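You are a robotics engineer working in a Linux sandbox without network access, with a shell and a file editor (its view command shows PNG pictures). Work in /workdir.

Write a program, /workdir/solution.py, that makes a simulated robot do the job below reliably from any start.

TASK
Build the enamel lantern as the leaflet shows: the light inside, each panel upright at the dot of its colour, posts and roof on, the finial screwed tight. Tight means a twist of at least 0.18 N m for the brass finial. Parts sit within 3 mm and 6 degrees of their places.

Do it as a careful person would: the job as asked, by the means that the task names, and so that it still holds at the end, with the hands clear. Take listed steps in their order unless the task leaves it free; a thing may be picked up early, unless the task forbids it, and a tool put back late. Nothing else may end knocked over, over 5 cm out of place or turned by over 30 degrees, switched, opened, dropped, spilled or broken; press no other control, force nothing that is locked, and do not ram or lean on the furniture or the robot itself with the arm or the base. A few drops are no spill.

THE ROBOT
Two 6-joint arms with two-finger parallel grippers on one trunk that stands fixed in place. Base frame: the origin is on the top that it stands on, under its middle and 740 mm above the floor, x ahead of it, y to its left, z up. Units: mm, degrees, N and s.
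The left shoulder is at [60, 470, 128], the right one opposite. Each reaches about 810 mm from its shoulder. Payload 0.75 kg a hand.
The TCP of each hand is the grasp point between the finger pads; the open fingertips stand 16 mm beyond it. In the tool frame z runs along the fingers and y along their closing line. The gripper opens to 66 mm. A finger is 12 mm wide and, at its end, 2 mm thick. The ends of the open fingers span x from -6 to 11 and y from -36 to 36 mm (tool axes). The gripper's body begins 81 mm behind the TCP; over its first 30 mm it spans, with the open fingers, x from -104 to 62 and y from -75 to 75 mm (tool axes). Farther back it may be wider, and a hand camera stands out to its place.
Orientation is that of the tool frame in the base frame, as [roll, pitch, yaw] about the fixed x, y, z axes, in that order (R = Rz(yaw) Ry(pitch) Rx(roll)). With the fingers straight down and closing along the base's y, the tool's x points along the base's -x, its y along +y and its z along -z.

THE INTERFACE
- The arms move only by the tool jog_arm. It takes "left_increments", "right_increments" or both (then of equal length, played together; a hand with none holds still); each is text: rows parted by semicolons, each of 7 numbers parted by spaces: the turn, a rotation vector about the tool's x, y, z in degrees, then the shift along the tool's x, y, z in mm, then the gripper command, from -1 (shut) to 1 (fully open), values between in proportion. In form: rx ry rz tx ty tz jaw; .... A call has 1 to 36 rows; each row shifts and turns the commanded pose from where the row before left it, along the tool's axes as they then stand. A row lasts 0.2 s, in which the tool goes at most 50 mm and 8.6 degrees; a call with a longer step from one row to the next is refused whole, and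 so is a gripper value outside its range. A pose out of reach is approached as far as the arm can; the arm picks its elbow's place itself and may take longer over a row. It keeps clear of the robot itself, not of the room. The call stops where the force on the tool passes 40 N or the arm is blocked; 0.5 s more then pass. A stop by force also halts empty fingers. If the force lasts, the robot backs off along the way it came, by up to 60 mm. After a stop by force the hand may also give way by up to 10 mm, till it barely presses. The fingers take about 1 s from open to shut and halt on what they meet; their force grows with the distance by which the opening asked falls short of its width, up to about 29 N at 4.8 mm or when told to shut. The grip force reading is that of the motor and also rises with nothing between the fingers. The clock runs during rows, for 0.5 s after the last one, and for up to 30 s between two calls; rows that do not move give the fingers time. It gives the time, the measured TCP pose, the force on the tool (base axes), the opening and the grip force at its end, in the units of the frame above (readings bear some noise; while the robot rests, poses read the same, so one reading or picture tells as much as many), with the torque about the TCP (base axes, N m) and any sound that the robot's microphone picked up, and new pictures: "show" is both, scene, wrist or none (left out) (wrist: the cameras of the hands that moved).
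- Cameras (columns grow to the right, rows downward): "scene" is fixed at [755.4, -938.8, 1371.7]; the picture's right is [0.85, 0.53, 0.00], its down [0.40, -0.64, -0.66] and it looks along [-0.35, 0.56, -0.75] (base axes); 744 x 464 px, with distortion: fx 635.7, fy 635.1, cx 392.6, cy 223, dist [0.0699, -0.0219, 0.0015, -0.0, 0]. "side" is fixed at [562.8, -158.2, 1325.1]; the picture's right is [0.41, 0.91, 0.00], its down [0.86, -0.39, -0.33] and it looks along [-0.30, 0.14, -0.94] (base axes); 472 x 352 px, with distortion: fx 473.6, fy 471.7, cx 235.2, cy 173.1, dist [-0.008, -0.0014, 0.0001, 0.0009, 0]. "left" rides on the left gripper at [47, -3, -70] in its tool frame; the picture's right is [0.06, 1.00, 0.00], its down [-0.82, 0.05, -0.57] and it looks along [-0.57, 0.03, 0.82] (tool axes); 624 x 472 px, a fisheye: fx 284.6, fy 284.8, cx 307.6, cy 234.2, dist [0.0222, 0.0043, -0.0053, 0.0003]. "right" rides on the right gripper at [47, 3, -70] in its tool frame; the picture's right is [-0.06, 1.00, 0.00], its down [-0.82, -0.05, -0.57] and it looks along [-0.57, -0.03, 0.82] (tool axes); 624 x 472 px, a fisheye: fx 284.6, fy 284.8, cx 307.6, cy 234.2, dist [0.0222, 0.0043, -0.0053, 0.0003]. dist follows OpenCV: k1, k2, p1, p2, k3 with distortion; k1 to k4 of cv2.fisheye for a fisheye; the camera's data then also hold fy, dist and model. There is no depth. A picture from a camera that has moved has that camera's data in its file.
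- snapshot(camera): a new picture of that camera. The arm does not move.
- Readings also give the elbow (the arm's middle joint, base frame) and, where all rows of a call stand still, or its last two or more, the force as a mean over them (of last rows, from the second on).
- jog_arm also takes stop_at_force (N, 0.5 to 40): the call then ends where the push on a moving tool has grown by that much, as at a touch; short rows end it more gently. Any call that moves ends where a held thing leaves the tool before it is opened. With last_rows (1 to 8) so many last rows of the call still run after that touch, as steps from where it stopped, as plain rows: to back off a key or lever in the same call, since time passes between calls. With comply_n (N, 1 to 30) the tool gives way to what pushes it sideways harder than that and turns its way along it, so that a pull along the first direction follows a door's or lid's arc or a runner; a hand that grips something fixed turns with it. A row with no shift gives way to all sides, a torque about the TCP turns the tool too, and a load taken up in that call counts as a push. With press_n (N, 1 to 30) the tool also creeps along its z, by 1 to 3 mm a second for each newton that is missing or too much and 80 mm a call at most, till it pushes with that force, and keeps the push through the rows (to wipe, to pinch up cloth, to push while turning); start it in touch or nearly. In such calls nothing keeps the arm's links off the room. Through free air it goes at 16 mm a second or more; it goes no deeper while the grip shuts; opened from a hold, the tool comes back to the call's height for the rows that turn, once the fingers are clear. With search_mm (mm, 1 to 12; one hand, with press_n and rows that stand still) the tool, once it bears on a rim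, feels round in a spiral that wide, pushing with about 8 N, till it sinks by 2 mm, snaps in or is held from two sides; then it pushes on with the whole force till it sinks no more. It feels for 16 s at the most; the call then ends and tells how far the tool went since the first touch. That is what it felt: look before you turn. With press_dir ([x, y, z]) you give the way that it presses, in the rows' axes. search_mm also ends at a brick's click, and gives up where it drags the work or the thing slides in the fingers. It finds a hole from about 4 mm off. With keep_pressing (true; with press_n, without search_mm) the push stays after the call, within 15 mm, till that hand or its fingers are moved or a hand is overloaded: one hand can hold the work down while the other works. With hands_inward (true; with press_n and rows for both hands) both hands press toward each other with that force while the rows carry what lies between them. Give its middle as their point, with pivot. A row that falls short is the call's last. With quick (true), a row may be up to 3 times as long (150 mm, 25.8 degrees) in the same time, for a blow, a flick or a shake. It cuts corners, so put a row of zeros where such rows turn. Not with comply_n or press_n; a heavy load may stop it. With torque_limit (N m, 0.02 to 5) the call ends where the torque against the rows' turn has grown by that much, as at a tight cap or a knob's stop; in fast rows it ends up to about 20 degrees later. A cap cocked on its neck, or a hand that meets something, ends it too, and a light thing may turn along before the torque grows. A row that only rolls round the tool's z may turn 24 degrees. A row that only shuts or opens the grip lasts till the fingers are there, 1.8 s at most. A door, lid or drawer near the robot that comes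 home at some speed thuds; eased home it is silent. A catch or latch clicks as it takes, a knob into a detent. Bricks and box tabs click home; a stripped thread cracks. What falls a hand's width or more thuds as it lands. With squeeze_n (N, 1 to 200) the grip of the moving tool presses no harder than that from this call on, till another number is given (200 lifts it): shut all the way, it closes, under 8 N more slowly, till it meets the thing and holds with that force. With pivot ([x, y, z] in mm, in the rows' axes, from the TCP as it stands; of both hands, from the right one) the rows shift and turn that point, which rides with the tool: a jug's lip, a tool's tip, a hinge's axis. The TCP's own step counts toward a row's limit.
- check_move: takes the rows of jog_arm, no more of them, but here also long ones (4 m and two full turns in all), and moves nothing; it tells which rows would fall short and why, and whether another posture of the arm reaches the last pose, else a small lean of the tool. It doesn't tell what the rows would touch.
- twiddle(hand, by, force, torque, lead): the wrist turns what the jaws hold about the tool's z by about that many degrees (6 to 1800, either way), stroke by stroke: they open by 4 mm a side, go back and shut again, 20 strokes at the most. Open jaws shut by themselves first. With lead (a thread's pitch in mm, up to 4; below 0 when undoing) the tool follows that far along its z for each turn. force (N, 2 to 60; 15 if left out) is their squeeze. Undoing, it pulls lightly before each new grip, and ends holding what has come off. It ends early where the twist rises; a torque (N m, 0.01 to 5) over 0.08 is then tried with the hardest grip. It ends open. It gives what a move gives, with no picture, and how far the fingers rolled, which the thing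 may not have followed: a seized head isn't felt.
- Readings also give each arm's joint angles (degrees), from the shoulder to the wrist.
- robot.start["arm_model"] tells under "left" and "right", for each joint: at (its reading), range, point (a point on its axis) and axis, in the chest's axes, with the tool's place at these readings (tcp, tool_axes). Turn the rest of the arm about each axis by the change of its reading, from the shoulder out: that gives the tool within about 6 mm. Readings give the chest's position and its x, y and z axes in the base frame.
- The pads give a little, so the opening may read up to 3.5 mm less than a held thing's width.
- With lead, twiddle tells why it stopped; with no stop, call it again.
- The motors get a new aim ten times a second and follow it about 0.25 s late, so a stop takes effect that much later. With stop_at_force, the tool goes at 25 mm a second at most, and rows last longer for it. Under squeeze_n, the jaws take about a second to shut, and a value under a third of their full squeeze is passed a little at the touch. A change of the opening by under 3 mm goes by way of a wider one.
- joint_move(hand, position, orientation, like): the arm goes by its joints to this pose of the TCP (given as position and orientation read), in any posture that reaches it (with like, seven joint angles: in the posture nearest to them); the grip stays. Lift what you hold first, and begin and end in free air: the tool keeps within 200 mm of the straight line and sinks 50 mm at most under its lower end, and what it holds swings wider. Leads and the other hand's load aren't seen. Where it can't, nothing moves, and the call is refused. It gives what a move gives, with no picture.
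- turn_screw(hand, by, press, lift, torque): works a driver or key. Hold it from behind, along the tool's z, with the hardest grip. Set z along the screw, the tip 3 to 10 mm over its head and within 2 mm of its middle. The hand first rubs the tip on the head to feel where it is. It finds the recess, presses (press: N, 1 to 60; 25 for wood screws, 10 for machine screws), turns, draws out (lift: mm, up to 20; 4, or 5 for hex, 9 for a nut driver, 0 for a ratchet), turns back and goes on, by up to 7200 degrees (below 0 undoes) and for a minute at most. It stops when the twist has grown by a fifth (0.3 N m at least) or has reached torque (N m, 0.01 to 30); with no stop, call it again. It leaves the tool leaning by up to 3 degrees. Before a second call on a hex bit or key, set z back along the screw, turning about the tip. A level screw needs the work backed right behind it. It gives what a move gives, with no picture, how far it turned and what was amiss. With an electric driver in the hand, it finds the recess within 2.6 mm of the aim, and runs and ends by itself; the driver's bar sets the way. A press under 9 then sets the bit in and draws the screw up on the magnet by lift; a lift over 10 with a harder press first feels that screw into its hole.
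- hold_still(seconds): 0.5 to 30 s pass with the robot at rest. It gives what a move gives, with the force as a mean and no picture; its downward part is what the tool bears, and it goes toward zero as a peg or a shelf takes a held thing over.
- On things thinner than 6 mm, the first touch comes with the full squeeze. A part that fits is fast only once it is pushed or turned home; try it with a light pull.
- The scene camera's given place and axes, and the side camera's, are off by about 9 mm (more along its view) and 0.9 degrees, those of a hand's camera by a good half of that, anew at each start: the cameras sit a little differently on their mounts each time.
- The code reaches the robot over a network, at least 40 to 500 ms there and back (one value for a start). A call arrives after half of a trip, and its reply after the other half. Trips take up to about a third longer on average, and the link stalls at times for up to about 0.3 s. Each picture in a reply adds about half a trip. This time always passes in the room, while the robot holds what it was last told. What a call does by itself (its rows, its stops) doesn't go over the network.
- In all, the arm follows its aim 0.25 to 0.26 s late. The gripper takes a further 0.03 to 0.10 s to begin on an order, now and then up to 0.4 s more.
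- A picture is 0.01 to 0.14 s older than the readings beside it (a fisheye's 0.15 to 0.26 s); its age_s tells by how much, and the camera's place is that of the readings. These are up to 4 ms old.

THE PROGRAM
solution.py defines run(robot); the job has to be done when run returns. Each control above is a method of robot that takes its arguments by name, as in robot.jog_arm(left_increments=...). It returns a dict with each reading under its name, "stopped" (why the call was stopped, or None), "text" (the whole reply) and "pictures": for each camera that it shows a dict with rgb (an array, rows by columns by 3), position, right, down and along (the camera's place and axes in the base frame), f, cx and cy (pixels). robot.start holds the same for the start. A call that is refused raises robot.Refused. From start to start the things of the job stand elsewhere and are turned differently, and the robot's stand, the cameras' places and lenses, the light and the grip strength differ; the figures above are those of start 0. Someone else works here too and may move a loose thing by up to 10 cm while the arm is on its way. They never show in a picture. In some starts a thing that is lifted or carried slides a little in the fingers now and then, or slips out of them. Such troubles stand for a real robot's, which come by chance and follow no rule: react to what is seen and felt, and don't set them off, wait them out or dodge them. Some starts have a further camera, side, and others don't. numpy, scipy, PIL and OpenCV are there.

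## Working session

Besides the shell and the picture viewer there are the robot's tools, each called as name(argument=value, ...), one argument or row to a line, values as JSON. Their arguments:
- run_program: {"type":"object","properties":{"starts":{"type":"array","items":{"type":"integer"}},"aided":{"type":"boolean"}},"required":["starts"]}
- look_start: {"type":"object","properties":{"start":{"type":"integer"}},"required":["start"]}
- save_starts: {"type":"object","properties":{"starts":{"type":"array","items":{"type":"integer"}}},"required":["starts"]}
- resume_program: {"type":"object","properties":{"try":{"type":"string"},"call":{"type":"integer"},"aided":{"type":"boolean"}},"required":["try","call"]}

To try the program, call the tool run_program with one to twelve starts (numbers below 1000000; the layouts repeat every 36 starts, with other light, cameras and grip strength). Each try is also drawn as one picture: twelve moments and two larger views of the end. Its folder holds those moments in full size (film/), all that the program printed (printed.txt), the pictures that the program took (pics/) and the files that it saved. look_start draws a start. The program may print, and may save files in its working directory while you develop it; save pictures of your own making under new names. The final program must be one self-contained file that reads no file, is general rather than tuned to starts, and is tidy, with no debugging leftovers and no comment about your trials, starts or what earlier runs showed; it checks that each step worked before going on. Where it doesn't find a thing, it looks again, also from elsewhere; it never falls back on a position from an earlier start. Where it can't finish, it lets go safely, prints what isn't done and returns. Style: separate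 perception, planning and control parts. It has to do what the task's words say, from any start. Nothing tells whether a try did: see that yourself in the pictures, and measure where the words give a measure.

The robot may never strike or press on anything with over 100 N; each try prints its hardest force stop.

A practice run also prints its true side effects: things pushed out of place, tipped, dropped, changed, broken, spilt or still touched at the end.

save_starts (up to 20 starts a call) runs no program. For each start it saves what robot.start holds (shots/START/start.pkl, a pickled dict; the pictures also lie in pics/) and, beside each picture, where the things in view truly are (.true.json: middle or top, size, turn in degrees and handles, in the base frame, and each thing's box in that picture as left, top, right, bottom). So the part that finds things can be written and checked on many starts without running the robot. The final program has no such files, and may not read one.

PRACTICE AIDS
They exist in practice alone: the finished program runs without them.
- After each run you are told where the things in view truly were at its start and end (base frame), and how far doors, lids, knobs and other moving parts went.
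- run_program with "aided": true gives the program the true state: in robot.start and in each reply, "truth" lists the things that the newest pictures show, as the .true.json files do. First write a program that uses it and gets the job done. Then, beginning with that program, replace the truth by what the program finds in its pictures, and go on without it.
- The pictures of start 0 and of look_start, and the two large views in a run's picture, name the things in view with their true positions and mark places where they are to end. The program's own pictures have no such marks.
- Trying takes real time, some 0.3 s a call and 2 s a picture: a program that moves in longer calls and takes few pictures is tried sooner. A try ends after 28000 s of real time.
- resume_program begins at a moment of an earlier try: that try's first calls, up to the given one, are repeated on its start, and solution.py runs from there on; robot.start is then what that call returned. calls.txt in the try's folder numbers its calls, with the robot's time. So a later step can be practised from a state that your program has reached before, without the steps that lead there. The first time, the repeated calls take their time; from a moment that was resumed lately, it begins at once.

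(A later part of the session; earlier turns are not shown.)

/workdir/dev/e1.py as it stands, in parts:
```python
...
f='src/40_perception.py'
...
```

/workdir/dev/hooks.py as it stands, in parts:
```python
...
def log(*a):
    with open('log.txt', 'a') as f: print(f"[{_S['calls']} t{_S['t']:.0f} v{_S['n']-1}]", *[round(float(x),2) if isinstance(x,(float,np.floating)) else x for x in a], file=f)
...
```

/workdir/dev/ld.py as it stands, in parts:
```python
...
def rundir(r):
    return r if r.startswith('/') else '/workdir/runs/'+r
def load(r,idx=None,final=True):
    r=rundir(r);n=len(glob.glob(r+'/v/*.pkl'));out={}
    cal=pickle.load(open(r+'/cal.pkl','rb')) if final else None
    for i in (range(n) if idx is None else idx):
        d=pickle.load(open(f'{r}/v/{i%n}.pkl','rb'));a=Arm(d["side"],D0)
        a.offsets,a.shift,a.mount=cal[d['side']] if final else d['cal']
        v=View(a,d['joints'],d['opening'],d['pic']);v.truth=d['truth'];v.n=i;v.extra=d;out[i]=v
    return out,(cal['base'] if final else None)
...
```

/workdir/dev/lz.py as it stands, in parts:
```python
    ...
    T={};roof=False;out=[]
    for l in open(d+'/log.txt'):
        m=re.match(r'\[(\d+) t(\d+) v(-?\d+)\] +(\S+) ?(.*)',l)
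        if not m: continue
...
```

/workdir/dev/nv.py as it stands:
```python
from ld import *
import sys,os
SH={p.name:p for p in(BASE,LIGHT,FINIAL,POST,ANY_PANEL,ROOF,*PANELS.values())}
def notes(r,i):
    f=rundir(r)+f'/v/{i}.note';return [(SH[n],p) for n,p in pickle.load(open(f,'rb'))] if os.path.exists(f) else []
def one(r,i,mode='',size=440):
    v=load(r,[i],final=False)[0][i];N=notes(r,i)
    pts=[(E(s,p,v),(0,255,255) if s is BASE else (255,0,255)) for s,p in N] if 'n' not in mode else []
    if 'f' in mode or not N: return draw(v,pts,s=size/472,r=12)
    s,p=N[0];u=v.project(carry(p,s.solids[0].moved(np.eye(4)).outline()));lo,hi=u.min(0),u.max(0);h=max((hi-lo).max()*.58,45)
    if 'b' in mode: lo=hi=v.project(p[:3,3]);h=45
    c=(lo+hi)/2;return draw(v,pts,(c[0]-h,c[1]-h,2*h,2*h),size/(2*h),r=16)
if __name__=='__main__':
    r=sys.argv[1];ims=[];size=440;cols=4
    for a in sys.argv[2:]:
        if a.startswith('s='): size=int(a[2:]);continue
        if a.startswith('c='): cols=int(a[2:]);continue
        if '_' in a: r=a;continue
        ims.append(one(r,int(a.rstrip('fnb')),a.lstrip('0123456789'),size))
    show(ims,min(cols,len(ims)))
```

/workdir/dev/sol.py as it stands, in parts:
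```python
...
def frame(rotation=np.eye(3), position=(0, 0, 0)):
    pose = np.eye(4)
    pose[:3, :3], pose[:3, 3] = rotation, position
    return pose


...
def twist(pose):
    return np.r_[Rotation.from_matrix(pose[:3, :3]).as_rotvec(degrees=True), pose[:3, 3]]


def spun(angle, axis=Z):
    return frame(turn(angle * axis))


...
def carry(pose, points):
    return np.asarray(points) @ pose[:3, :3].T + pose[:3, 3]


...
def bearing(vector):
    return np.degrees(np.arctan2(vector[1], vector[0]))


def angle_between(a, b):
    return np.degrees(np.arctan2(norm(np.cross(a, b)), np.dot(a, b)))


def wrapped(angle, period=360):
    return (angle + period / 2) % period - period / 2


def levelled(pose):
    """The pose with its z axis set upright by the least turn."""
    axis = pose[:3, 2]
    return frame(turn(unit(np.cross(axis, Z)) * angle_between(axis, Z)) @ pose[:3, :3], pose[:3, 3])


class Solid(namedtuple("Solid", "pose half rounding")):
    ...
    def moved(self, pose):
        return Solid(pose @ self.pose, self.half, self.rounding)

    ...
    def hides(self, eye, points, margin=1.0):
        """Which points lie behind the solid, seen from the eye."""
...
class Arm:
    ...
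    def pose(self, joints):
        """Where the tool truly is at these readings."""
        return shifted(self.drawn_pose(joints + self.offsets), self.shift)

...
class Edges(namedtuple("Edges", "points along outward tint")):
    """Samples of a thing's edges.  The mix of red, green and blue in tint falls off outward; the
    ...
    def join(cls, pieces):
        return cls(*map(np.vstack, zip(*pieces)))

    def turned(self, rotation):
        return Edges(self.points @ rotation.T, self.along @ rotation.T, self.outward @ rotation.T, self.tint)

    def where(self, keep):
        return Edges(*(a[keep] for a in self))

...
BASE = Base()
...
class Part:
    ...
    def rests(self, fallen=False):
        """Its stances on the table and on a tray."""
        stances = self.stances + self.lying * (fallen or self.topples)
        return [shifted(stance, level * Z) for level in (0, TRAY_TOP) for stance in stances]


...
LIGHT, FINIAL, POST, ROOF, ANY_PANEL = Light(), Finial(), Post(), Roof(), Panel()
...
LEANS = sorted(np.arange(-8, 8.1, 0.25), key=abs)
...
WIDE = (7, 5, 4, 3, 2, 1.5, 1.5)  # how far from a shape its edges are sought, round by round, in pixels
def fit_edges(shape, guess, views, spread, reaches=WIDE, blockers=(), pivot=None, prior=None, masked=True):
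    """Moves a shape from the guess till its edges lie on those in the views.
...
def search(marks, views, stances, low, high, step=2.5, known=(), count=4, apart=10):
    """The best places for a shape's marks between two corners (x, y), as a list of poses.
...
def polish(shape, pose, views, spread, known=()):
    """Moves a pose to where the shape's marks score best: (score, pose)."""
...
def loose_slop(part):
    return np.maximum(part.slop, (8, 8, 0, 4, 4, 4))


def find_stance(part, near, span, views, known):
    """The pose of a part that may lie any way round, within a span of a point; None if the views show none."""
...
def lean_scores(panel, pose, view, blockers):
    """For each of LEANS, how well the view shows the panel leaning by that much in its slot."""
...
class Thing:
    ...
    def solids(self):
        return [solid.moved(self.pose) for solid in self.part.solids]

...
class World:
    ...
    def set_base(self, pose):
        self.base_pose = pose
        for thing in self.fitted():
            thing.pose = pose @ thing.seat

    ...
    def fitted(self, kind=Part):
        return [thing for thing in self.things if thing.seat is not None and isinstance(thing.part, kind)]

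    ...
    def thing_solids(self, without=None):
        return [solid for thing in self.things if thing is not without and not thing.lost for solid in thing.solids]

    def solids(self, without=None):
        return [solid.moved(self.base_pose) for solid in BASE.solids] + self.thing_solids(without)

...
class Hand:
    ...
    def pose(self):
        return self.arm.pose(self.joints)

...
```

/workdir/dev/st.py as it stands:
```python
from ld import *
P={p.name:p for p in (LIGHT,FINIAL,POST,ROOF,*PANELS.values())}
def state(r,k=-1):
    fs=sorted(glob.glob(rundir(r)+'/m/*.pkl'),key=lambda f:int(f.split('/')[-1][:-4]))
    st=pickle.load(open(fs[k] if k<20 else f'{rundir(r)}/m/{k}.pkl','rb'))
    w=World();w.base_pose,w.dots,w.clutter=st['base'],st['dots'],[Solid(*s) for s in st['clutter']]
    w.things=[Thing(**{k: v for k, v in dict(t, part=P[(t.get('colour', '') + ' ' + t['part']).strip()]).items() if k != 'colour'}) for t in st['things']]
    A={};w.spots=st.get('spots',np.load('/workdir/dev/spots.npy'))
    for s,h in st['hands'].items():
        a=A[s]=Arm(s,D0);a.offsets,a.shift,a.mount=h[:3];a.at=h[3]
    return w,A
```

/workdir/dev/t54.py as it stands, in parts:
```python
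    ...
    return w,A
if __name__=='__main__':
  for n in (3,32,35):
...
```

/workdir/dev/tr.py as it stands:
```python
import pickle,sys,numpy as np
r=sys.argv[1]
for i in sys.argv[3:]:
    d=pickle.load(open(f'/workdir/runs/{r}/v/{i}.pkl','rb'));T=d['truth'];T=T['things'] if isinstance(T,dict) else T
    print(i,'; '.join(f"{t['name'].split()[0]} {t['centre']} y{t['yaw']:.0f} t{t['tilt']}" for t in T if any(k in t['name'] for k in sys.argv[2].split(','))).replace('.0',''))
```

```bash
cd /workdir/dev; cat > t61.py <<'EOF'
from st import *
import sys,re
cv2.setNumThreads(1)
def marks(r): return sorted(int(f.split('/')[-1][:-4]) for f in glob.glob(rundir(r)+'/m/*.pkl'))
def audits(pat):
  for d in sorted(glob.glob('/workdir/runs/'+pat)):
    r=d.split('/')[-1];M=marks(r);T={}
    for l in open(d+'/log.txt'):
        m=re.match(r'\[(\d+) t(\d+) v(-?\d+)\] +(\S+) ?(.*)',l)
        if not m: continue
        c,t,v,k,rest=m.groups();c,v=int(c),int(v)
        if k=='LEANS': T=eval(rest)
        if k=='leans':
            w,A=state(r,max(x for x in M if x<c))
            if len(w.fitted(Panel))<6: continue
            tr=lambda a:T[min(T,key=lambda j:abs((j+5-a+180)%360-180))]
            truth=[tr(bearing(p.pose[:3,3]-w.base_pose[:3,3])%360) for p in w.fitted(Panel)]
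            yield r,c,w,list(load(r,range(v-(5 if w.roof else 2),v+1),final=False)[0].values()),truth
class Whole:
    def __init__(s,w): s.w=w
    def edges(s,eye):
        w=s.w;out=[]
        for part,seat,me in [(BASE,np.eye(4),None)]+[(t.part,t.seat,t) for t in w.fitted() if t.part is ROOF]:
            e=part.edges(carry(inv(seat),eye)).turned(seat[:3,:3]);e=e._replace(points=e.points+seat[:3,3])
            keep=np.ones(len(e.points),bool)
            for t in w.fitted():
                if t is not me:
                    for so in t.part.solids: keep&=~so.moved(t.seat).hides(eye,e.points)
            out.append(e.where(keep))
        return Edges.join(out)
def scores(w,V,mode):
    P=w.fitted(Panel);L=np.zeros((len(V),6,len(LEANS)))
    for k,v in enumerate(V):
        pr=levelled(w.base_pose)
        if mode=='base': f=fit_edges(BASE,pr,[v],[.4,.4,1,3,3,2],(9,*WIDE),w.thing_solids())
        else: f=fit_edges(Whole(w),pr,[v],[.4,.4,1,3,3,2],(9,*WIDE))
        if not f.confirms: continue
        w.set_base(f.pose)
        L[k]=[lean_scores(p.part,p.pose,v,w.solids(p)) for p in P]
    return L
if __name__=='__main__':
    out=[]
    for r,c,w,V,truth in audits(sys.argv[1]):
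        if not w.roof:
            if len(w.fitted(Post))<6 or max(map(abs,truth))<3: continue
        b=w.base_pose;res={}
        for mode in ('base','whole'):
            w.set_base(b);res[mode]=scores(w,V,mode)
        out.append((r,c,bool(w.roof),truth,res))
    pickle.dump(out,open(sys.argv[2],'wb'))
EOF
(python3 t61.py '031_start[67]*' a1.pkl & python3 t61.py '031_start[89]*' a2.pkl; wait); cat > t62.py <<'EOF'
from ld import *
A=pickle.load(open('a1.pkl','rb'))+pickle.load(open('a2.pkl','rb'));LE=np.array(LEANS)
for r,c,roof,truth,res in A:
    s=f'{r[9:]} {c} {"R" if roof else "-"} '
    for mode in res:
        L=res[mode].sum(0);m=L[:,abs(LE)>3].max(1)-L[:,abs(LE)<2].max(1)
        s+=' | '+' '.join(f'{LE[l.argmax()]:4.1f}/{x:4.1f}' for l,x in zip(L,m))
    print(s,truth if max(map(abs,truth))>1 else '')
EOF
python3 t62.py
```

```text
64 292 R  |  2.0/-0.1 -0.5/-0.2 -0.2/-0.6 -1.2/-0.1  0.0/-1.0  0.2/-0.8 |  2.2/-0.1  0.0/-0.1 -1.0/-0.5 -2.5/ 0.0  0.8/-0.7  0.2/-0.6 
64 365 R  | -1.2/-0.3  3.2/ 0.0 -5.5/ 0.1  1.5/-0.2  0.5/-0.9  0.5/-0.7 | -0.5/-0.5  1.8/-0.0 -3.8/ 0.0  1.0/-0.4  0.5/-0.9  0.5/-0.6 
68 283 R  |  0.2/-0.5  0.5/-0.2  0.8/-0.3 -0.8/-0.4  0.2/-0.6 -0.2/-0.9 | -0.8/-0.2  0.8/-0.2  0.5/-0.2  0.2/-0.5  1.8/-0.2 -2.0/-0.1 
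68 385 R  | -0.2/-0.4  0.0/-1.3 -0.5/-0.5 -1.0/-0.6 -5.2/ 0.1 -3.5/ 0.0 |  0.0/-0.3  0.5/-1.1 -0.8/-0.5  0.2/-0.6 -5.2/ 0.1 -1.0/-0.0 
71 231 R  | -0.8/-0.1  0.5/-0.2  0.0/-0.1 -0.2/-0.5 -1.8/-0.0  0.2/-0.8 | -1.2/-0.1  0.2/-0.6 -1.0/-0.1  0.0/-0.4 -3.8/ 0.0 -0.2/-0.8 
71 329 R  | -0.2/-0.2 -0.2/-0.6 -0.5/-0.6 -3.0/ 0.0 -1.0/-0.3  0.2/-0.9 |  0.0/-0.2 -0.2/-0.6 -0.5/-0.6 -2.5/ 0.0 -0.2/-0.6  0.2/-0.9 
73 258 -  | -0.2/-1.4  0.0/-0.4  0.0/-0.5  6.5/ 1.3 -0.2/-0.9 -1.8/-0.6 |  0.0/-1.5  0.0/-0.4  0.0/-0.5  6.2/ 1.3 -0.2/-0.9 -1.5/-0.6 [0, 0, 0, -6, -1, -1]
73 298 R  | -0.2/-0.7 -1.2/-0.2 -0.5/-0.7 -0.5/-0.6 -0.2/-1.0 -1.2/-0.0 |  1.8/-0.2 -2.2/-0.0 -0.8/-0.6  0.5/-0.8 -0.2/-1.2 -0.8/-0.1 
73 395 R  |  0.2/-0.7 -1.5/-0.2 -1.2/-0.5  0.5/-0.5 -0.8/-0.7 -1.8/-0.1 |  0.2/-0.8  0.0/-0.3 -1.0/-0.6 -1.0/-0.4 -1.0/-0.9 -0.8/-0.0 
74 252 R  |  1.2/-0.1  0.0/-0.7  0.2/-1.2  1.0/-0.2 -1.2/-0.3 -0.8/-0.5 |  0.2/-0.1 -0.5/-0.4  0.2/-1.3  2.0/-0.1 -1.2/-0.1 -2.2/-0.1 
74 614 R  |  1.2/-0.2  0.2/-0.6 -0.8/-0.1  0.0/-0.1 -1.2/-0.7 -1.2/-0.5 |  0.0/-0.3  0.5/-0.7  0.0/-0.2 -0.8/-0.1 -1.5/-0.3 -2.0/-0.2 
75 292 R  |  0.2/-1.1 -1.2/-0.1  0.5/-0.7  1.8/-0.0  1.5/-0.1  0.5/-0.9 | -0.2/-0.8 -1.8/-0.1  0.2/-0.8  1.2/-0.1 -0.5/-0.3  0.0/-0.7 
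75 330 R  |  0.5/-1.0 -2.5/-0.0  0.5/-0.6  0.0/-0.2 -0.2/-0.4  0.2/-1.1 | -0.2/-0.9 -1.5/-0.1  0.0/-0.7  0.8/-0.2 -0.5/-0.3 -0.2/-0.8 
75 430 R  |  0.0/-0.7  1.2/-0.1 -0.5/-0.1  0.5/-0.6  0.5/-0.6  0.8/-0.6 |  0.0/-0.8  2.8/ 0.0 -0.5/-0.1  0.5/-0.6  0.8/-0.4  0.8/-0.6 
77 295 -  |  1.2/-0.2  7.2/ 1.1  0.2/-0.1 -0.2/-0.8  0.2/-0.6  0.5/-0.8 | -2.2/-0.1  6.8/ 1.2 -0.5/-0.3  0.2/-1.2  0.2/-0.7  0.5/-0.7 [0, -7, 1, 1, 1, 0]
77 337 R  | -0.2/-0.2  0.0/-0.7  0.2/-0.3  0.0/-1.0  0.0/-1.2  0.2/-0.5 |  4.5/ 0.1 -0.2/-0.5 -3.0/ 0.0 -4.2/ 0.2 -1.2/-0.1  2.0/-0.2 
77 441 R  | -1.2/-0.3  2.8/ 0.0 -2.2/-0.0 -2.2/-0.0 -0.2/-1.2 -0.2/-0.5 | -0.8/-0.5  1.5/-0.1 -1.0/-0.3 -0.5/-0.3  0.0/-1.1  0.0/-0.4 
88 270 -  | -0.2/-0.2  0.0/-1.3  0.2/-1.1  0.2/-0.5 -0.5/-0.5 -6.8/ 2.7 |  0.0/-0.3 -0.2/-1.3  0.0/-1.0 -0.2/-0.4 -0.2/-0.5 -6.8/ 2.7 [1, 0, 0, 0, 0, -6]
88 302 R  |  0.5/-0.3  0.0/-0.2 -4.0/ 0.3  0.0/-0.1  6.8/ 0.6  0.8/-0.7 |  0.5/-0.5 -0.5/-0.2 -0.8/-0.6 -0.8/-0.2  0.5/-0.5  0.0/-0.7 
88 341 R  |  3.2/ 0.1 -6.5/ 0.3  0.0/ 0.0  5.2/ 0.0  3.2/ 0.1  6.5/ 0.4 | -0.2/-0.5 -0.2/-0.3  0.2/-0.6 -1.0/-0.1  1.0/-0.4  0.5/-1.5 
88 390 R  |  0.5/-0.1  0.2/-0.4 -0.2/-0.8 -0.5/-0.3  0.2/-0.5  0.8/-1.2 |  1.5/-0.1 -0.2/-0.3  2.0/-0.2 -0.5/-0.3  0.8/-0.4  0.8/-1.3 
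88 477 R  |  0.0/-0.8 -0.5/-0.5 -1.0/-0.6  0.5/-0.2  1.8/-0.1  0.2/-0.3 | -0.2/-0.6  0.2/-0.5 -0.5/-0.6  0.8/-0.2  1.0/-0.1 -1.5/-0.1 
91 260 -  | -6.8/ 0.6  0.0/-1.0  0.0/-0.2 -6.8/ 1.4  0.5/-0.8 -0.5/-1.0 | -6.8/ 0.6  0.0/-1.0  0.0/-0.2 -7.0/ 1.4  0.5/-0.8 -0.5/-1.0 [-7, 1, -1, -6, 1, 0]
91 279 -  | -6.0/ 1.1 -0.2/-1.1  0.8/-0.4  0.2/-1.2  1.0/-0.9 -1.2/-0.8 | -6.0/ 1.2 -0.2/-1.1  0.5/-0.5  0.2/-1.2  1.2/-0.8 -1.0/-0.9 [-7, 1, -1, -1, 1, 0]
91 329 R  | -0.8/-0.1 -0.2/-0.7 -0.2/-0.3  0.5/-0.5  0.8/-0.6  0.0/-0.4 |  8.0/ 0.0 -1.5/-0.2  2.2/-0.0 -0.2/-0.1  6.0/ 0.0 -2.0/-0.0 
91 421 R  | -1.5/-0.3 -5.0/ 0.0 -0.2/-0.5  0.2/-0.5  0.5/-0.5 -1.8/-0.4 |  1.0/-0.5  0.0/-0.1 -2.8/ 0.0 -0.2/-0.3  0.5/-0.4 -0.5/-0.8 
93 265 -  | -0.5/-0.2 -0.2/-1.2 -6.5/ 1.5  0.5/-0.3  0.2/-0.5  0.2/-0.9 |  0.5/-0.3 -0.2/-1.2 -6.8/ 1.6  0.5/-0.4  0.2/-0.6  0.2/-0.9 [1, -1, -6, 0, 0, 0]
93 296 R  |  0.0/-0.4 -0.2/-0.7  1.2/-0.6 -3.0/ 0.0  1.0/-0.2  1.0/-0.8 |  1.5/-0.1  0.5/-0.5  0.8/-0.8 -3.0/ 0.0 -0.8/-0.5  0.5/-0.8 
93 336 R  |  0.8/-0.2  0.0/-0.7  0.5/-0.5 -2.0/-0.0  0.2/-0.7  0.5/-0.8 |  0.8/-0.3  0.0/-0.8  0.2/-0.7 -3.5/ 0.1 -0.2/-0.6  1.2/-0.6 
93 411 R  |  0.0/-0.6  0.0/-0.2  0.0/-0.4  0.2/-0.5  0.2/-0.5  0.8/-0.8 | -0.5/-0.8 -0.5/-0.2 -0.5/-0.3  0.2/-0.5  0.5/-0.5  0.8/-0.8 
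94 229 R  | -1.0/-0.6 -0.5/-0.3  0.0/-0.8 -0.8/-0.1  0.0/-0.8 -1.5/-0.1 | -0.5/-0.8 -0.8/-0.3 -0.8/-1.0  1.2/-0.1 -0.2/-0.8  0.0/-0.1 
94 320 R  |  0.0/-1.0 -1.5/-0.1 -1.0/-0.8 -1.5/-0.1 -0.2/-0.8 -1.2/-0.1 | -0.5/-0.9 -1.5/-0.2 -0.5/-1.0 -0.5/-0.2  0.2/-0.7 -1.8/-0.0 
```

```bash
cd /workdir/dev; cat > t63.py <<'EOF'
from t61 import *
for r,c,w,V,truth in audits(sys.argv[1]):
    if not w.roof: continue
    T=V[0].truth;T=T['things'] if isinstance(T,dict) else T
    rf=[t for t in T if 'roof' in t['name']][0];bs=[t for t in T if 'base' in t['name']]
    roof=w.roof;s0=twist(roof.seat);S=[];S2=[]
    roof.seat=spun(bearing(roof.seat[:3,0]))@frame(position=ROOF.SEAT*Z);w.set_base(w.base_pose);sh=[]
    for v in V:
        f=fit_edges(Whole(w),levelled(w.base_pose),[v],[.4,.4,1,3,3,2],(9,*WIDE));sh.append(f.share)
        if not f.confirms: continue
        w.set_base(f.pose)
        b=fit_edges(BASE,w.base_pose,[v],[.2,.2,2,1,1,2],WIDE[2:],w.thing_solids())
        q=fit_edges(ROOF,roof.pose,[v],[.5,.5,3,1,1,2],WIDE[1:])
        if b.confirms and q.confirms: S.append(twist(inv(b.pose@roof.seat)@q.pose))
    m=np.median(S,0)
    print(r[9:],c,'was',(s0[3:]-ROOF.SEAT*Z).round(1),'now',m[[0,1,3,4,5]].round(1),'yaw',round(wrapped(bearing(roof.seat[:3,0])+m[2],60),1),len(S),'true',round(wrapped(rf['yaw']-bs[0]['yaw'],60),1) if bs else '',rf['centre'][2],rf['tilt'],'minshare',round(min(sh),2))
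EOF
(python3 t63.py '031_start[67]*' > o1.txt & python3 t63.py '031_start[89]*' > o2.txt; wait); cat o1.txt o2.txt
```

```text
64 292 was [0. 0. 0.] now [ 0.1 -0.   0.4 -0.1  1.1] yaw -0.1 6 true 0.0 152.0 0 minshare 0.63
64 365 was [-1.1  0.2  0.7] now [ 0.2 -0.2  0.6  0.2 -0.4] yaw -0.2 6 true 0.0 151.0 0 minshare 0.69
68 283 was [0. 0. 0.] now [-0.1  0.2 -0.8  0.3  0.9] yaw 0.7 6 true 0.0 152.0 0 minshare 0.66
68 385 was [1.1 0.5 1.5] now [ 0.1  0.2 -0.9  0.3 -0.3] yaw 0.7 6 true 1.0 151.0 0 minshare 0.66
71 231 was [0. 0. 0.] now [-0.1 -0.  -0.2 -0.1  1. ] yaw 0.3 6 true 1.0 152.0 0 minshare 0.62
71 329 was [ 0.1 -0.7  0.7] now [ 0.1 -0.1  0.2  0.2 -0.3] yaw 0.3 6 true 1.0 151.0 0 minshare 0.72
73 298 was [ 0.  0. -0.] now [ 0.2  0.  -0.1  0.5  1.2] yaw 0.5 6 true 0.0 152.0 0 minshare 0.61
73 395 was [-0.7  1.9  0.9] now [ 0.1 -0.   0.2  0.7 -0.6] yaw 0.2 6 true 0.0 151.0 0 minshare 0.63
74 252 was [ 0.  0. -0.] now [-0.1  0.2 -0.1  0.5  1.1] yaw 0.2 6 true 1.0 152.0 0 minshare 0.65
74 614 was [-0.4 -0.2  0.9] now [ 0.2  0.3 -0.5  0.6 -0.4] yaw -0.7 6 true -1.0 151.0 0 minshare 0.65
75 292 was [-0.  0.  0.] now [-0.  -0.  -0.3  0.1  1.3] yaw 0.4 6 true 1.0 152.0 0 minshare 0.67
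75 330 was [ 0.  0. -0.] now [-0.1  0.   0.1  0.5  1.2] yaw 0.1 6 true 1.0 152.0 0 minshare 0.67
75 430 was [-0.2 -0.3  1.1] now [ 0.2  0.1  0.2  0.3 -0. ] yaw 0.1 6 true 0.0 151.0 0 minshare 0.75
77 337 was [ 0.  0. -0.] now [-0.   0.1 -0.1  0.3  0.6] yaw -4.0 6 true -5.0 152.0 0 minshare 0.54
77 441 was [-0.   0.4  0.5] now [ 0.1 -0.   0.3  0.5 -0.3] yaw -3.8 6 true -4.0 151.0 0 minshare 0.68
88 302 was [ 0. -0.  0.] now [ 0.2 -0.1  0.   0.5  1.2] yaw -0.3 6 true 0.0 152.0 0 minshare 0.62
88 341 was [ 0. -0. -0.] now [-0.1  0.2 -0.7 -0.2  1.2] yaw -0.2 6 true 0.0 152.0 0 minshare 0.62
88 390 was [-0. -0. -0.] now [-0.1  0.1 -0.4  0.1  1. ] yaw -0.3 6 true 0.0 152.0 0 minshare 0.65
88 477 was [-0.9  0.3  0.6] now [-0.2  0.   0.1 -0.1 -0.3] yaw -0.4 6 true 0.0 151.0 0 minshare 0.7
91 329 was [-0.  0.  0.] now [ 0.1  0.1 -0.3 -0.2  1.5] yaw -4.8 6 true -5.0 152.0 0 minshare 0.48
91 421 was [-1.   0.9  1.2] now [ 0.1  0.  -0.3  0.6 -0.2] yaw -4.2 6 true -4.0 151.0 0 minshare 0.75
93 296 was [ 0. -0. -0.] now [ 0.   0.  -0.6 -0.2  1.1] yaw -0.2 6 true 0.0 152.0 0 minshare 0.61
93 336 was [ 0. -0. -0.] now [ 0.1  0.1 -0.1 -0.2  1.2] yaw -0.2 6 true 0.0 152.0 0 minshare 0.68
93 411 was [-1.2 -0.1  0.7] now [-0.1 -0.  -0.2 -0.5 -0.1] yaw 0.1 6 true 0.0 151.0 0 minshare 0.71
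94 229 was [ 0.  0. -0.] now [-0.2  0.1 -0.1 -0.3  1. ] yaw -0.0 6 true 0.0 152.0 0 minshare 0.63
94 320 was [ 0.3 -0.7  0.6] now [-0.2  0.1 -0.1 -0.4 -0.4] yaw 0.0 6 true 0.0 151.0 0 minshare 0.69
```

```bash
cd /workdir; cat > dev/w.sh <<'EOF'
#!/bin/bash
# w.sh run from to [exclude-regex]
awk -v a=$2 -v b=$3 'match($0,/^\[[0-9]+/){n=substr($0,2,RLENGTH-1)+0} n>=a&&n<=b' /workdir/runs/$1/log.txt | grep -vE "${4:-^$}" | sed -E 's/ t[0-9]+ / /; s/array//g; s/  +/ /g; s/\[ /[/g; s/; the commanded.*//' | cut -c1-${5:-150}
EOF
chmod +x dev/w.sh; grep -H MISHAP runs/031_*/log.txt | sed -E 's/runs.031_start//; s/.log.txt//; s/; the comm.*//' | cut -c1-130; dev/w.sh 031_start75 26 60 ' base | red | blue panel | yellow panel | teal panel |^ *post'; grep -E '^(3[0-9]|4[0-5]) ' runs/031_start75/replies.txt | grep -i stop | cut -c1-600
```

```text
73:[51 t210 v38] MISHAP the right arm stopped in row 10 (right hand): the held thing left the tool
73:[62 t251 v44] MISHAP the right arm stopped in row 11 (right hand): the held thing left the tool
74:[278 t1153 v165] MISHAP the finial does not go all the way in
74:[400 t1504 v191] MISHAP the finial takes a twist of only 0.20 N m
74:[469 t1644 v200] MISHAP the finial takes a twist of only 0.20 N m
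74:[538 t1784 v209] MISHAP the finial takes a twist of only 0.20 N m
75:[46 t196 v37] MISHAP the right arm stopped in row 7 (right hand): the force on the tool passed its limit at 46 N (the readings 
75:[49 t208 v39] MISHAP the light cannot be brought there as it is held
75:[51 t215 v41] MISHAP the light cannot be brought there as it is held
75:[298 t1168 v171] MISHAP the roof does not sit in its place
77:[34 t133 v30] MISHAP the light is not where it was
77:[237 t933 v144] MISHAP the post cannot be brought there as it is held
77:[238 t939 v144] MISHAP there is no free way for the left arm
77:[258 t1022 v157] MISHAP the lantern is not where it was
82:[129 t568 v90] MISHAP there is no free way for the right arm
82:[134 t587 v95] MISHAP there is no free way for the right arm
82:[139 t606 v100] MISHAP there is no free way for the right arm
82:[144 t626 v105] MISHAP there is no free way for the right arm
82:[149 t645 v110] MISHAP there is no free way for the right arm
88:[77 t307 v54] MISHAP the right arm stopped in row 10 (right hand): the held thing left the tool
88:[308 t1162 v180] MISHAP a blue panel leans under the roof
88:[347 t1307 v202] MISHAP a yellow panel leans under the roof
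91:[34 t148 v30] MISHAP the light is not where it was
91:[207 t858 v123] MISHAP the post cannot be brought there as it is held
91:[298 t1221 v170] MISHAP the left arm stopped in row 9 (left hand): the held thing left the tool
93:[302 t1175 v177] MISHAP a blue panel leans under the roof
[26 v25] cal [1.14 1.1 1.11 1.56 1.05 1.05 1.5 1.51 1.04 2.45 1.24 0.74] [-0. 0. 39.8 213.4 5.97 -0. ]
[26 v25] stock ['yellow', 'blue', 'teal', 'yellow', 'blue', 'teal'] 
 roof [251.63 251.33 20.05] [-0. -0. 1.] 
 light [324.29 -258.57 21.98] [-0.02 1. 0.02] 
 finial [307.18 -103.22 8.79] [-0.04 0.87 -0.49]
[26 v25] MARK
[30 v28] inspect light True [324.86 -259.45 30.29] [-0.19 -0.38 0.91]
[34 v30] pick light 0.69 0.3 [-0.32 -1.03 0.09 2.34 0.23 0.84]
[35 v30] at grasp [-0.23 -0.34 -0.23 -1.12 -0.11 -1.11]
[37 v31] held 38.7 0.52 0.11 [-14.13 0.31 28.35] [-0.25 1.39 0.09]
[37 v31] insert light right [86.22 20.64 115.56 -86.2 34.56 -59.16] 51.17
[38 v32] held 38.7 0.58 0.21 [-13.62 0.53 27.34] [-0.2 0.34 1.03]
[38 v32] seen [1.59 1.13 193.07]
[39 v33] held 38.5 0.59 0.24 [-14.02 0.52 26.8 ] [0.01 -0.22 0.02]
[39 v33] seen [3.01 -0.04 186.2 ]
[40 v34] held 37.9 0.57 1.01 [-17.87 0.6 34.01] [-0.69 -15.25 -7.51]
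[40 v34] seen [3.04 0.27 172.88]
[41 v35] held 37.8 0.69 1.14 [-16.86 1.3 36.64] [-0.79 -3.29 -1.55]
[41 v35] seen [-0.8 -0.19 156.28]
[42 v36] held 37.8 0.69 0.98 [-16.58 1.5 36.9 ] [-0.41 -0.65 -0.07]
[42 v36] seen [-1.09 -0.39 164.98]
[43 v37] held 37.8 0.69 1.02 [-16.49 1.59 36.9 ] [-0.2 -0.26 0.04]
[43 v37] seen [-1.44 -0.85 166.05]
[44 v37] tried [-1.11 -0.84 161.95] [0.9, 3.4, 3.0]
[46 v37] STOPPED stopped in row 7 (right hand): the force on the tool passed its limit at 46 N (the readings are from after the stop)
[46 v37] MISHAP the right arm stopped in row 7 (right hand): the force on the tool passed its limit at 46 N (the readings are from after the stop)
[46 v37] MARK
[49 v39] find lantern [0.12 -0. -0.33 0.08 -0.12 -2.48]
[49 v39] MISHAP the light cannot be brought there as it is held
[49 v39] MARK
[51 v41] find lantern [0.28 0.25 0.1 -0.57 0.49 0.99]
[51 v41] MISHAP the light cannot be brought there as it is held
[51 v41] MARK
[53 v42] held 37.5 0.64 1.1 [-21.49 1.79 33.68] [-0.08 3.17 0.09]
[55 v42] set down 10.0 [299.5 120.7 4.76]
[56 v42] set down 0 [299.62 122.42 0.58]
[60 v44] find lantern [-0.44 -0.1 -0.08 0.4 -0.28 -0.36]
```

```bash
cd /workdir/dev; python3 tr.py 031_start75 light 27 30 31 33 34 36 37 38 42; for r in 77 91; do ./w.sh 031_start$r 27 50 'panel|post|roof|finial| base |held|seen'; python3 tr.py 031_start$r light 28 30; done; python3 nv.py 031_start75 26n 27n 28n 30 31 34 031_start77 30 031_start91 30 s=330 c=4
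```

```text
27 cream [324, -261, 25] y-4 t21
30 cream [324, -261, 25] y-4 t21
31 cream [325, -261, 54] y-8 t13
33 cream [221, 7, 213] y146 t31
34 cream [216, 4, 207] y151 t19
36 cream [216, 4, 203] y151 t1
37 cream [216, 4, 204] y151 t1
38 cream [276, -68, 219] y114 t39
42 cream [302, 112, 57] y-141 t4
[30 v28] inspect light True [302.4 -330.6 27.62] [0. -0.46 0.89]
[34 v30] pick light 0.09 -0.12 [0.07 0.16 -0.12 0.77 0.5 0.52]
[34 v30] MISHAP the light is not where it was
[34 v30] MARK
[37 v32] find lantern [-0.07 -0.01 0.18 -0.65 -0.03 -1.58]
[40 v35] inspect light True [261.72 -393.47 20.12] [-0. -0. 1.]
[43 v38] inspect light True [260.76 -393.28 20.92] [0.17 -0.13 0.98]
[47 v40] pick light 0.95 0.85 [-0.44 -1.01 -0.37 -2.4 -1.17 -0.77]
[48 v40] at grasp [0.11 0.37 -0.03 1.01 -0.34 -0.3 ]
[50 v41] insert light right [57.08 30.15 95.78 51.04 67.24 60.12] 48.18
28 cream [262, -397, 19] y165 t0
30 cream [262, -397, 19] y165 t0
[30 v28] inspect light True [245.89 -265.59 28.21] [-0.06 -0.99 0.16]
[34 v30] pick light 0.21 -0.03 [-0.57 0.18 0.08 -0.42 -0.31 -0.5 ]
[34 v30] MISHAP the light is not where it was
[34 v30] MARK
[37 v32] find lantern [-0.04 -0.27 0.04 0.02 -0.52 -1.73]
[40 v35] inspect light True [247.58 -262.91 30.48] [-0. 0. 1.]
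[43 v38] inspect light True [247.41 -263.3 30.7 ] [-0. -0. 1.]
[47 v40] pick light 0.83 1.18 [0.28 -0.1 -0. -0.5 0.08 0.04]
[48 v40] at grasp [0.22 -0.19 0.34 0.99 -0.42 -0.76]
[50 v41] insert light right [60.2 39.01 79.76 48.69 74.82 66.22] 48.58
28 cream [247, -265, 29] y95 t0
30 cream [247, -265, 29] y95 t0
```

View /workdir/pics/m.png

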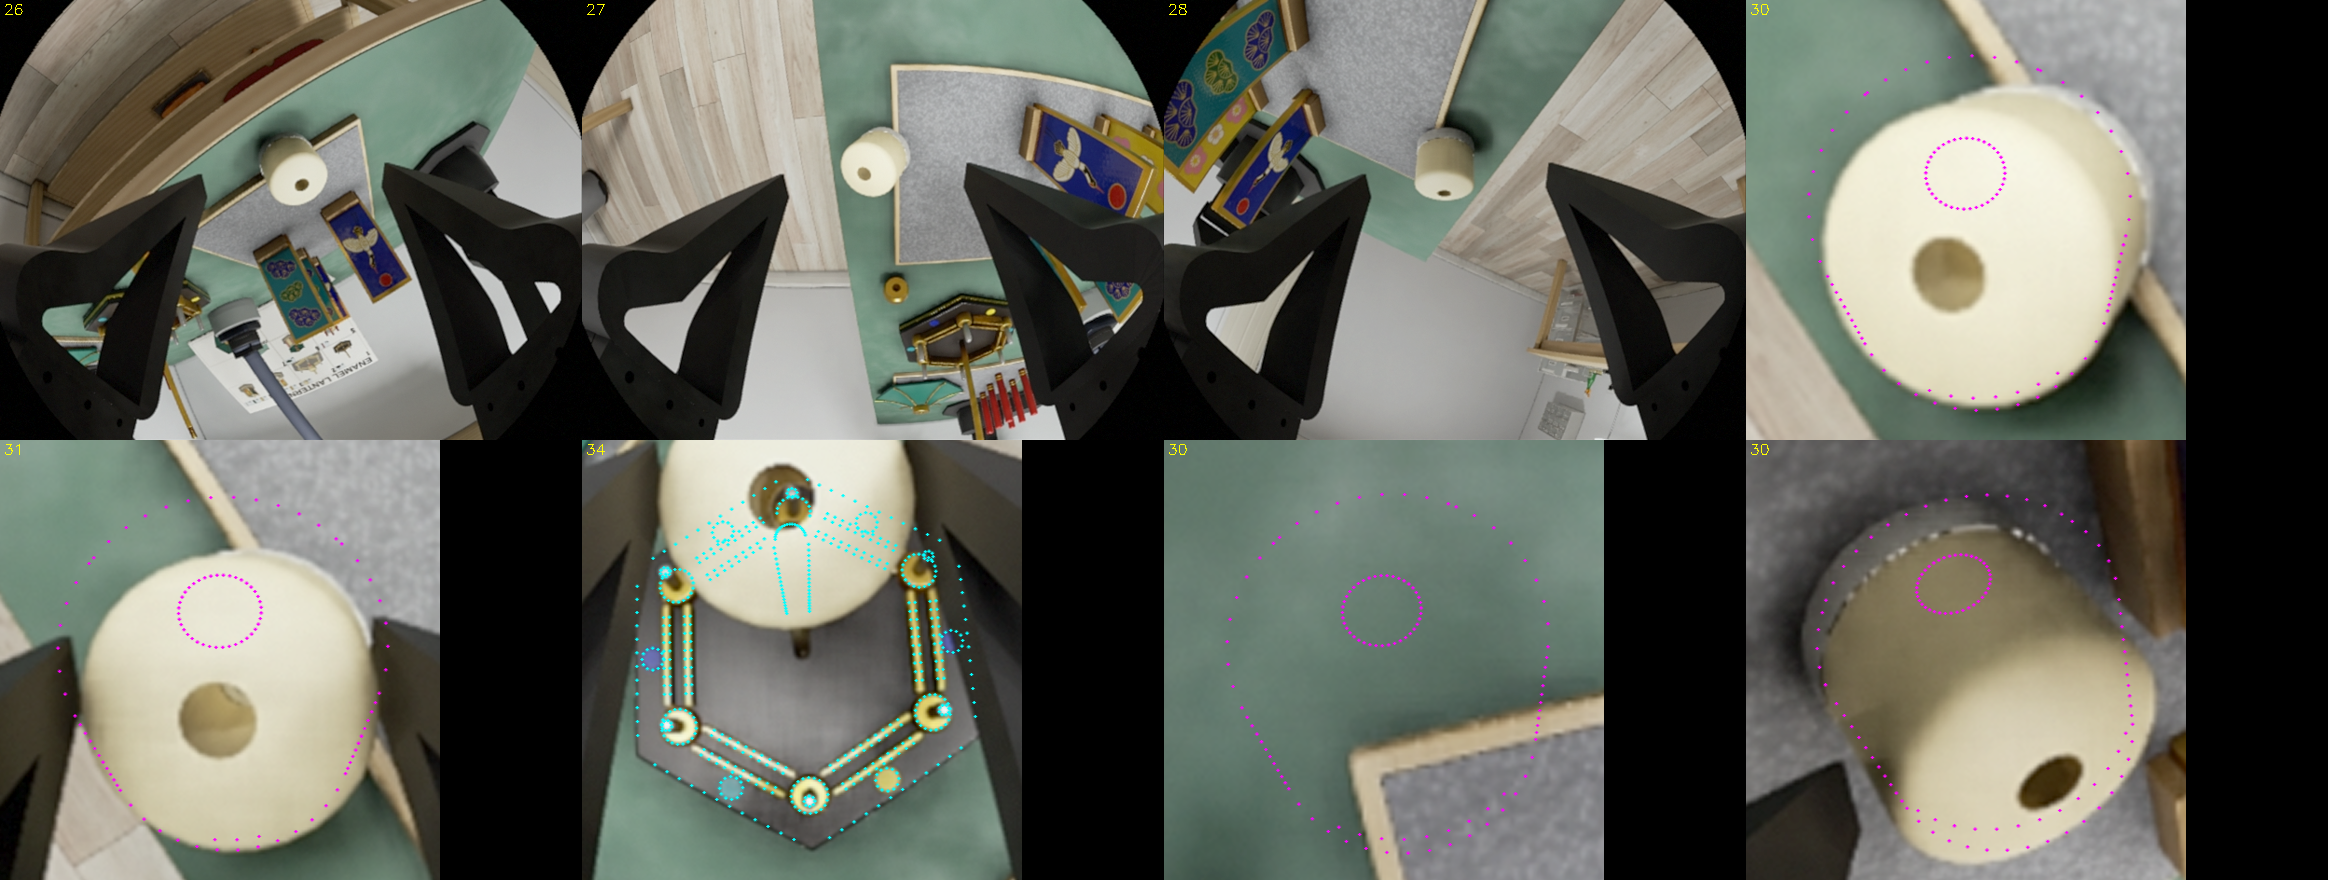

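```bash
cd /workdir/dev; cat > t64.py <<'EOF'
from st import *
import sys,re
cv2.setNumThreads(1)
def marks(r): return sorted(int(f.split('/')[-1][:-4]) for f in glob.glob(rundir(r)+'/m/*.pkl'))
def cases(pat,kind):
  for d in sorted(glob.glob('/workdir/runs/'+pat)):
    r=d.split('/')[-1];M=marks(r)
    for l in open(d+'/log.txt'):
        m=re.match(r'\[(\d+) t\d+ v(-?\d+)\] +inspect '+kind,l)
        if not m: continue
        c,v=int(m[1]),int(m[2]);w,A=state(r,max(x for x in M if x<c));t=[t for t in w.things if t.part.name==kind][0]
        V=list(load(r,range(v-2,v+1),final=False)[0].values());T=V[0].truth
        if not T: continue
        T=T['things'] if isinstance(T,dict) else T;T=[x for x in T if kind in x['name']]
        if T: yield r,c,w,t,V,T[0]
if __name__=='__main__':
  for r,c,w,t,V,T in cases(sys.argv[1],sys.argv[2]):
    t0=time.time();near=np.array(T['centre'])+[5,-4,0]
    p=find_stance(t.part,near,45,V,w.solids(t));dt=time.time()-t0
    if p is None: print(r[4:],c,'NONE',T['tilt']);continue
    f=fit_edges(t.part,p,V,[1]*6,(2,1.5),w.solids(t));tilt=angle_between(p[:3,2],Z)
    print(r[9:],c,'tilt',T['tilt'],round(tilt),'az',round(bearing(p[:3,2])),'err',(carry(p,t.part.middle)-T['centre']).round(),'share',round(f.share,2),'sup',round(f.support),f'{dt:.1f}s','BAD'*int(abs(tilt-T['tilt'])>6))
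EOF
cat > t65.py <<'EOF'
from t64 import *
for r,c,w,t,V,T in cases(sys.argv[1],'light'):
    if c>31: continue
    part=t.part;known=w.solids(t);near=np.array(T['centre'])+[5,-4,0]
    print(r,T['tilt'])
    for pose in search(part.marks,V,part.rests(fallen=True),near[:2]-45,near[:2]+45,known=known,count=14):
        s,rough=polish(part,pose,V,loose_slop(part),known)
        f=fit_edges(part,rough,V,loose_slop(part),(9,6,4,3,2,1.5),known,rough@frame(position=part.middle))
        d=lambda p:f"{angle_between(p[:3,2],Z):3.0f}/{bearing(p[:3,2]):4.0f} {(carry(p,part.middle)-T['centre']).round()}"
        print('  ',d(pose),'|',round(s,2),d(rough),'|',d(f.pose),round(f.share,2),round(f.support))
EOF
python3 t65.py 031_start75 & python3 t65.py 031_start91 > o2.txt; wait; cat o2.txt
```

```text
031_start75 21
    26/-120 [0. 4. 5.] | 0.87  18/-114 [-3.  3.  3.] |  25/-114 [1. 1. 5.] 0.36 79
     0/   0 [-2.  1.  4.] | 0.84  18/-120 [-4.  2.  4.] |  29/-127 [-1.  1.  5.] 0.31 60
    90/ 180 [-5.  1.  5.] | 0.81  77/ 177 [-6.  3.  4.] |  74/-178 [-5.  1.  2.] 0.28 53
    26/ 180 [ 0. -2.  5.] | 0.85  20/-129 [-2.  2.  4.] |  26/-132 [-1.  3.  5.] 0.35 65
    90/  30 [-5. -2.  5.] | 0.78 105/  36 [-6. -2.  6.] | 101/  39 [-3.  0.  3.] 0.25 60
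    90/ 150 [-5. -2.  5.] | 0.78  72/ 179 [-5.  2.  2.] |  74/ 175 [-5.  1.  2.] 0.31 60
    90/-150 [-5.  1.  5.] | 0.8  71/-177 [-5.  2.  2.] |  72/ 173 [-5.  1.  3.] 0.29 59
    26/ 120 [0. 1. 5.] | 0.78  16/ 117 [-2. -0.  5.] |  22/ 179 [-1.  1.  4.] 0.26 48
    90/  90 [-5. -2.  5.] | 0.77  99/  84 [-3. -0.  6.] | 108/  86 [-0. -0.  2.] 0.24 50
    90/ -30 [-5. -2.  5.] | 0.77 105/ -13 [-4.  3.  4.] | 102/  -5 [-2.  1.  3.] 0.32 55
    90/   0 [-2.  4.  5.] | 0.79 103/   6 [-4.  2.  5.] | 111/   4 [-2.  1.  2.] 0.29 59
    26/ -60 [0. 4. 5.] | 0.81  17/-113 [-3.  2.  3.] |  25/-120 [0. 1. 5.] 0.32 66
    26/   0 [-2.  1.  5.] | 0.79  14/-118 [-1.  1.  4.] |  19/-109 [1. 0. 4.] 0.29 73
    90/-120 [-5. -2.  5.] | 0.74  75/-161 [-5.  2.  2.] |  84/-171 [-6.  1. -2.] 0.33 65
031_start91 0
    90/ -90 [0. 1. 1.] | 0.89  74/ -99 [-0. -0.  4.] |  81/ -93 [-1. -1. -1.] 0.37 94
    90/-120 [-2. -2.  1.] | 0.87  90/-109 [-2.  0.  3.] | 105/-109 [-0. -0.  0.] 0.35 78
    90/ 180 [0. 1. 1.] | 0.9  85/-179 [-1.  4.  4.] |  89/-177 [1. 2. 6.] 0.3 66
    90/  90 [0. 4. 1.] | 0.84  87/  92 [0. 2. 6.] |  85/  85 [-1.  2.  3.] 0.3 71
    26/-120 [0. 4. 1.] | 0.94  32/-119 [2. 3. 7.] |  39/-101 [-0.  3.  7.] 0.35 74
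    90/-150 [-2.  1.  1.] | 0.92  82/-147 [3. 4. 8.] |  70/-150 [1. 4. 4.] 0.26 48
    90/   0 [ 2. -2.  1.] | 0.93  96/   7 [ 1. -0.  7.] |  97/   2 [0. 2. 2.] 0.3 66
    26/   0 [-2.  1.  1.] | 0.86  31/ -97 [-0.  3.  8.] |  37/-104 [-0.  3.  7.] 0.32 74
    26/ -60 [2. 4. 1.] | 0.89  27/-102 [1. 2. 8.] |   3/ -89 [0. 3. 2.] 0.57 160
    90/ -60 [ 0. -2.  1.] | 0.83  77/ -97 [-1.  0.  3.] |  81/ -93 [-1. -1. -1.] 0.37 94
    90/  60 [-2. -2.  1.] | 0.89  88/  56 [-2. -1.  7.] |  77/  57 [-3.  1.  1.] 0.36 73
    26/ 180 [2. 6. 1.] | 0.9  42/-148 [3. 3. 6.] |  26/-151 [2. 0. 4.] 0.33 74
    90/  30 [0. 1. 1.] | 0.93  97/   9 [1. 0. 7.] |  99/   3 [-0.  2.  2.] 0.37 70
    26/ 120 [0. 1. 1.] | 0.91  39/ 132 [3. 0. 7.] |  29/ 136 [3. 2. 6.] 0.29 69
```

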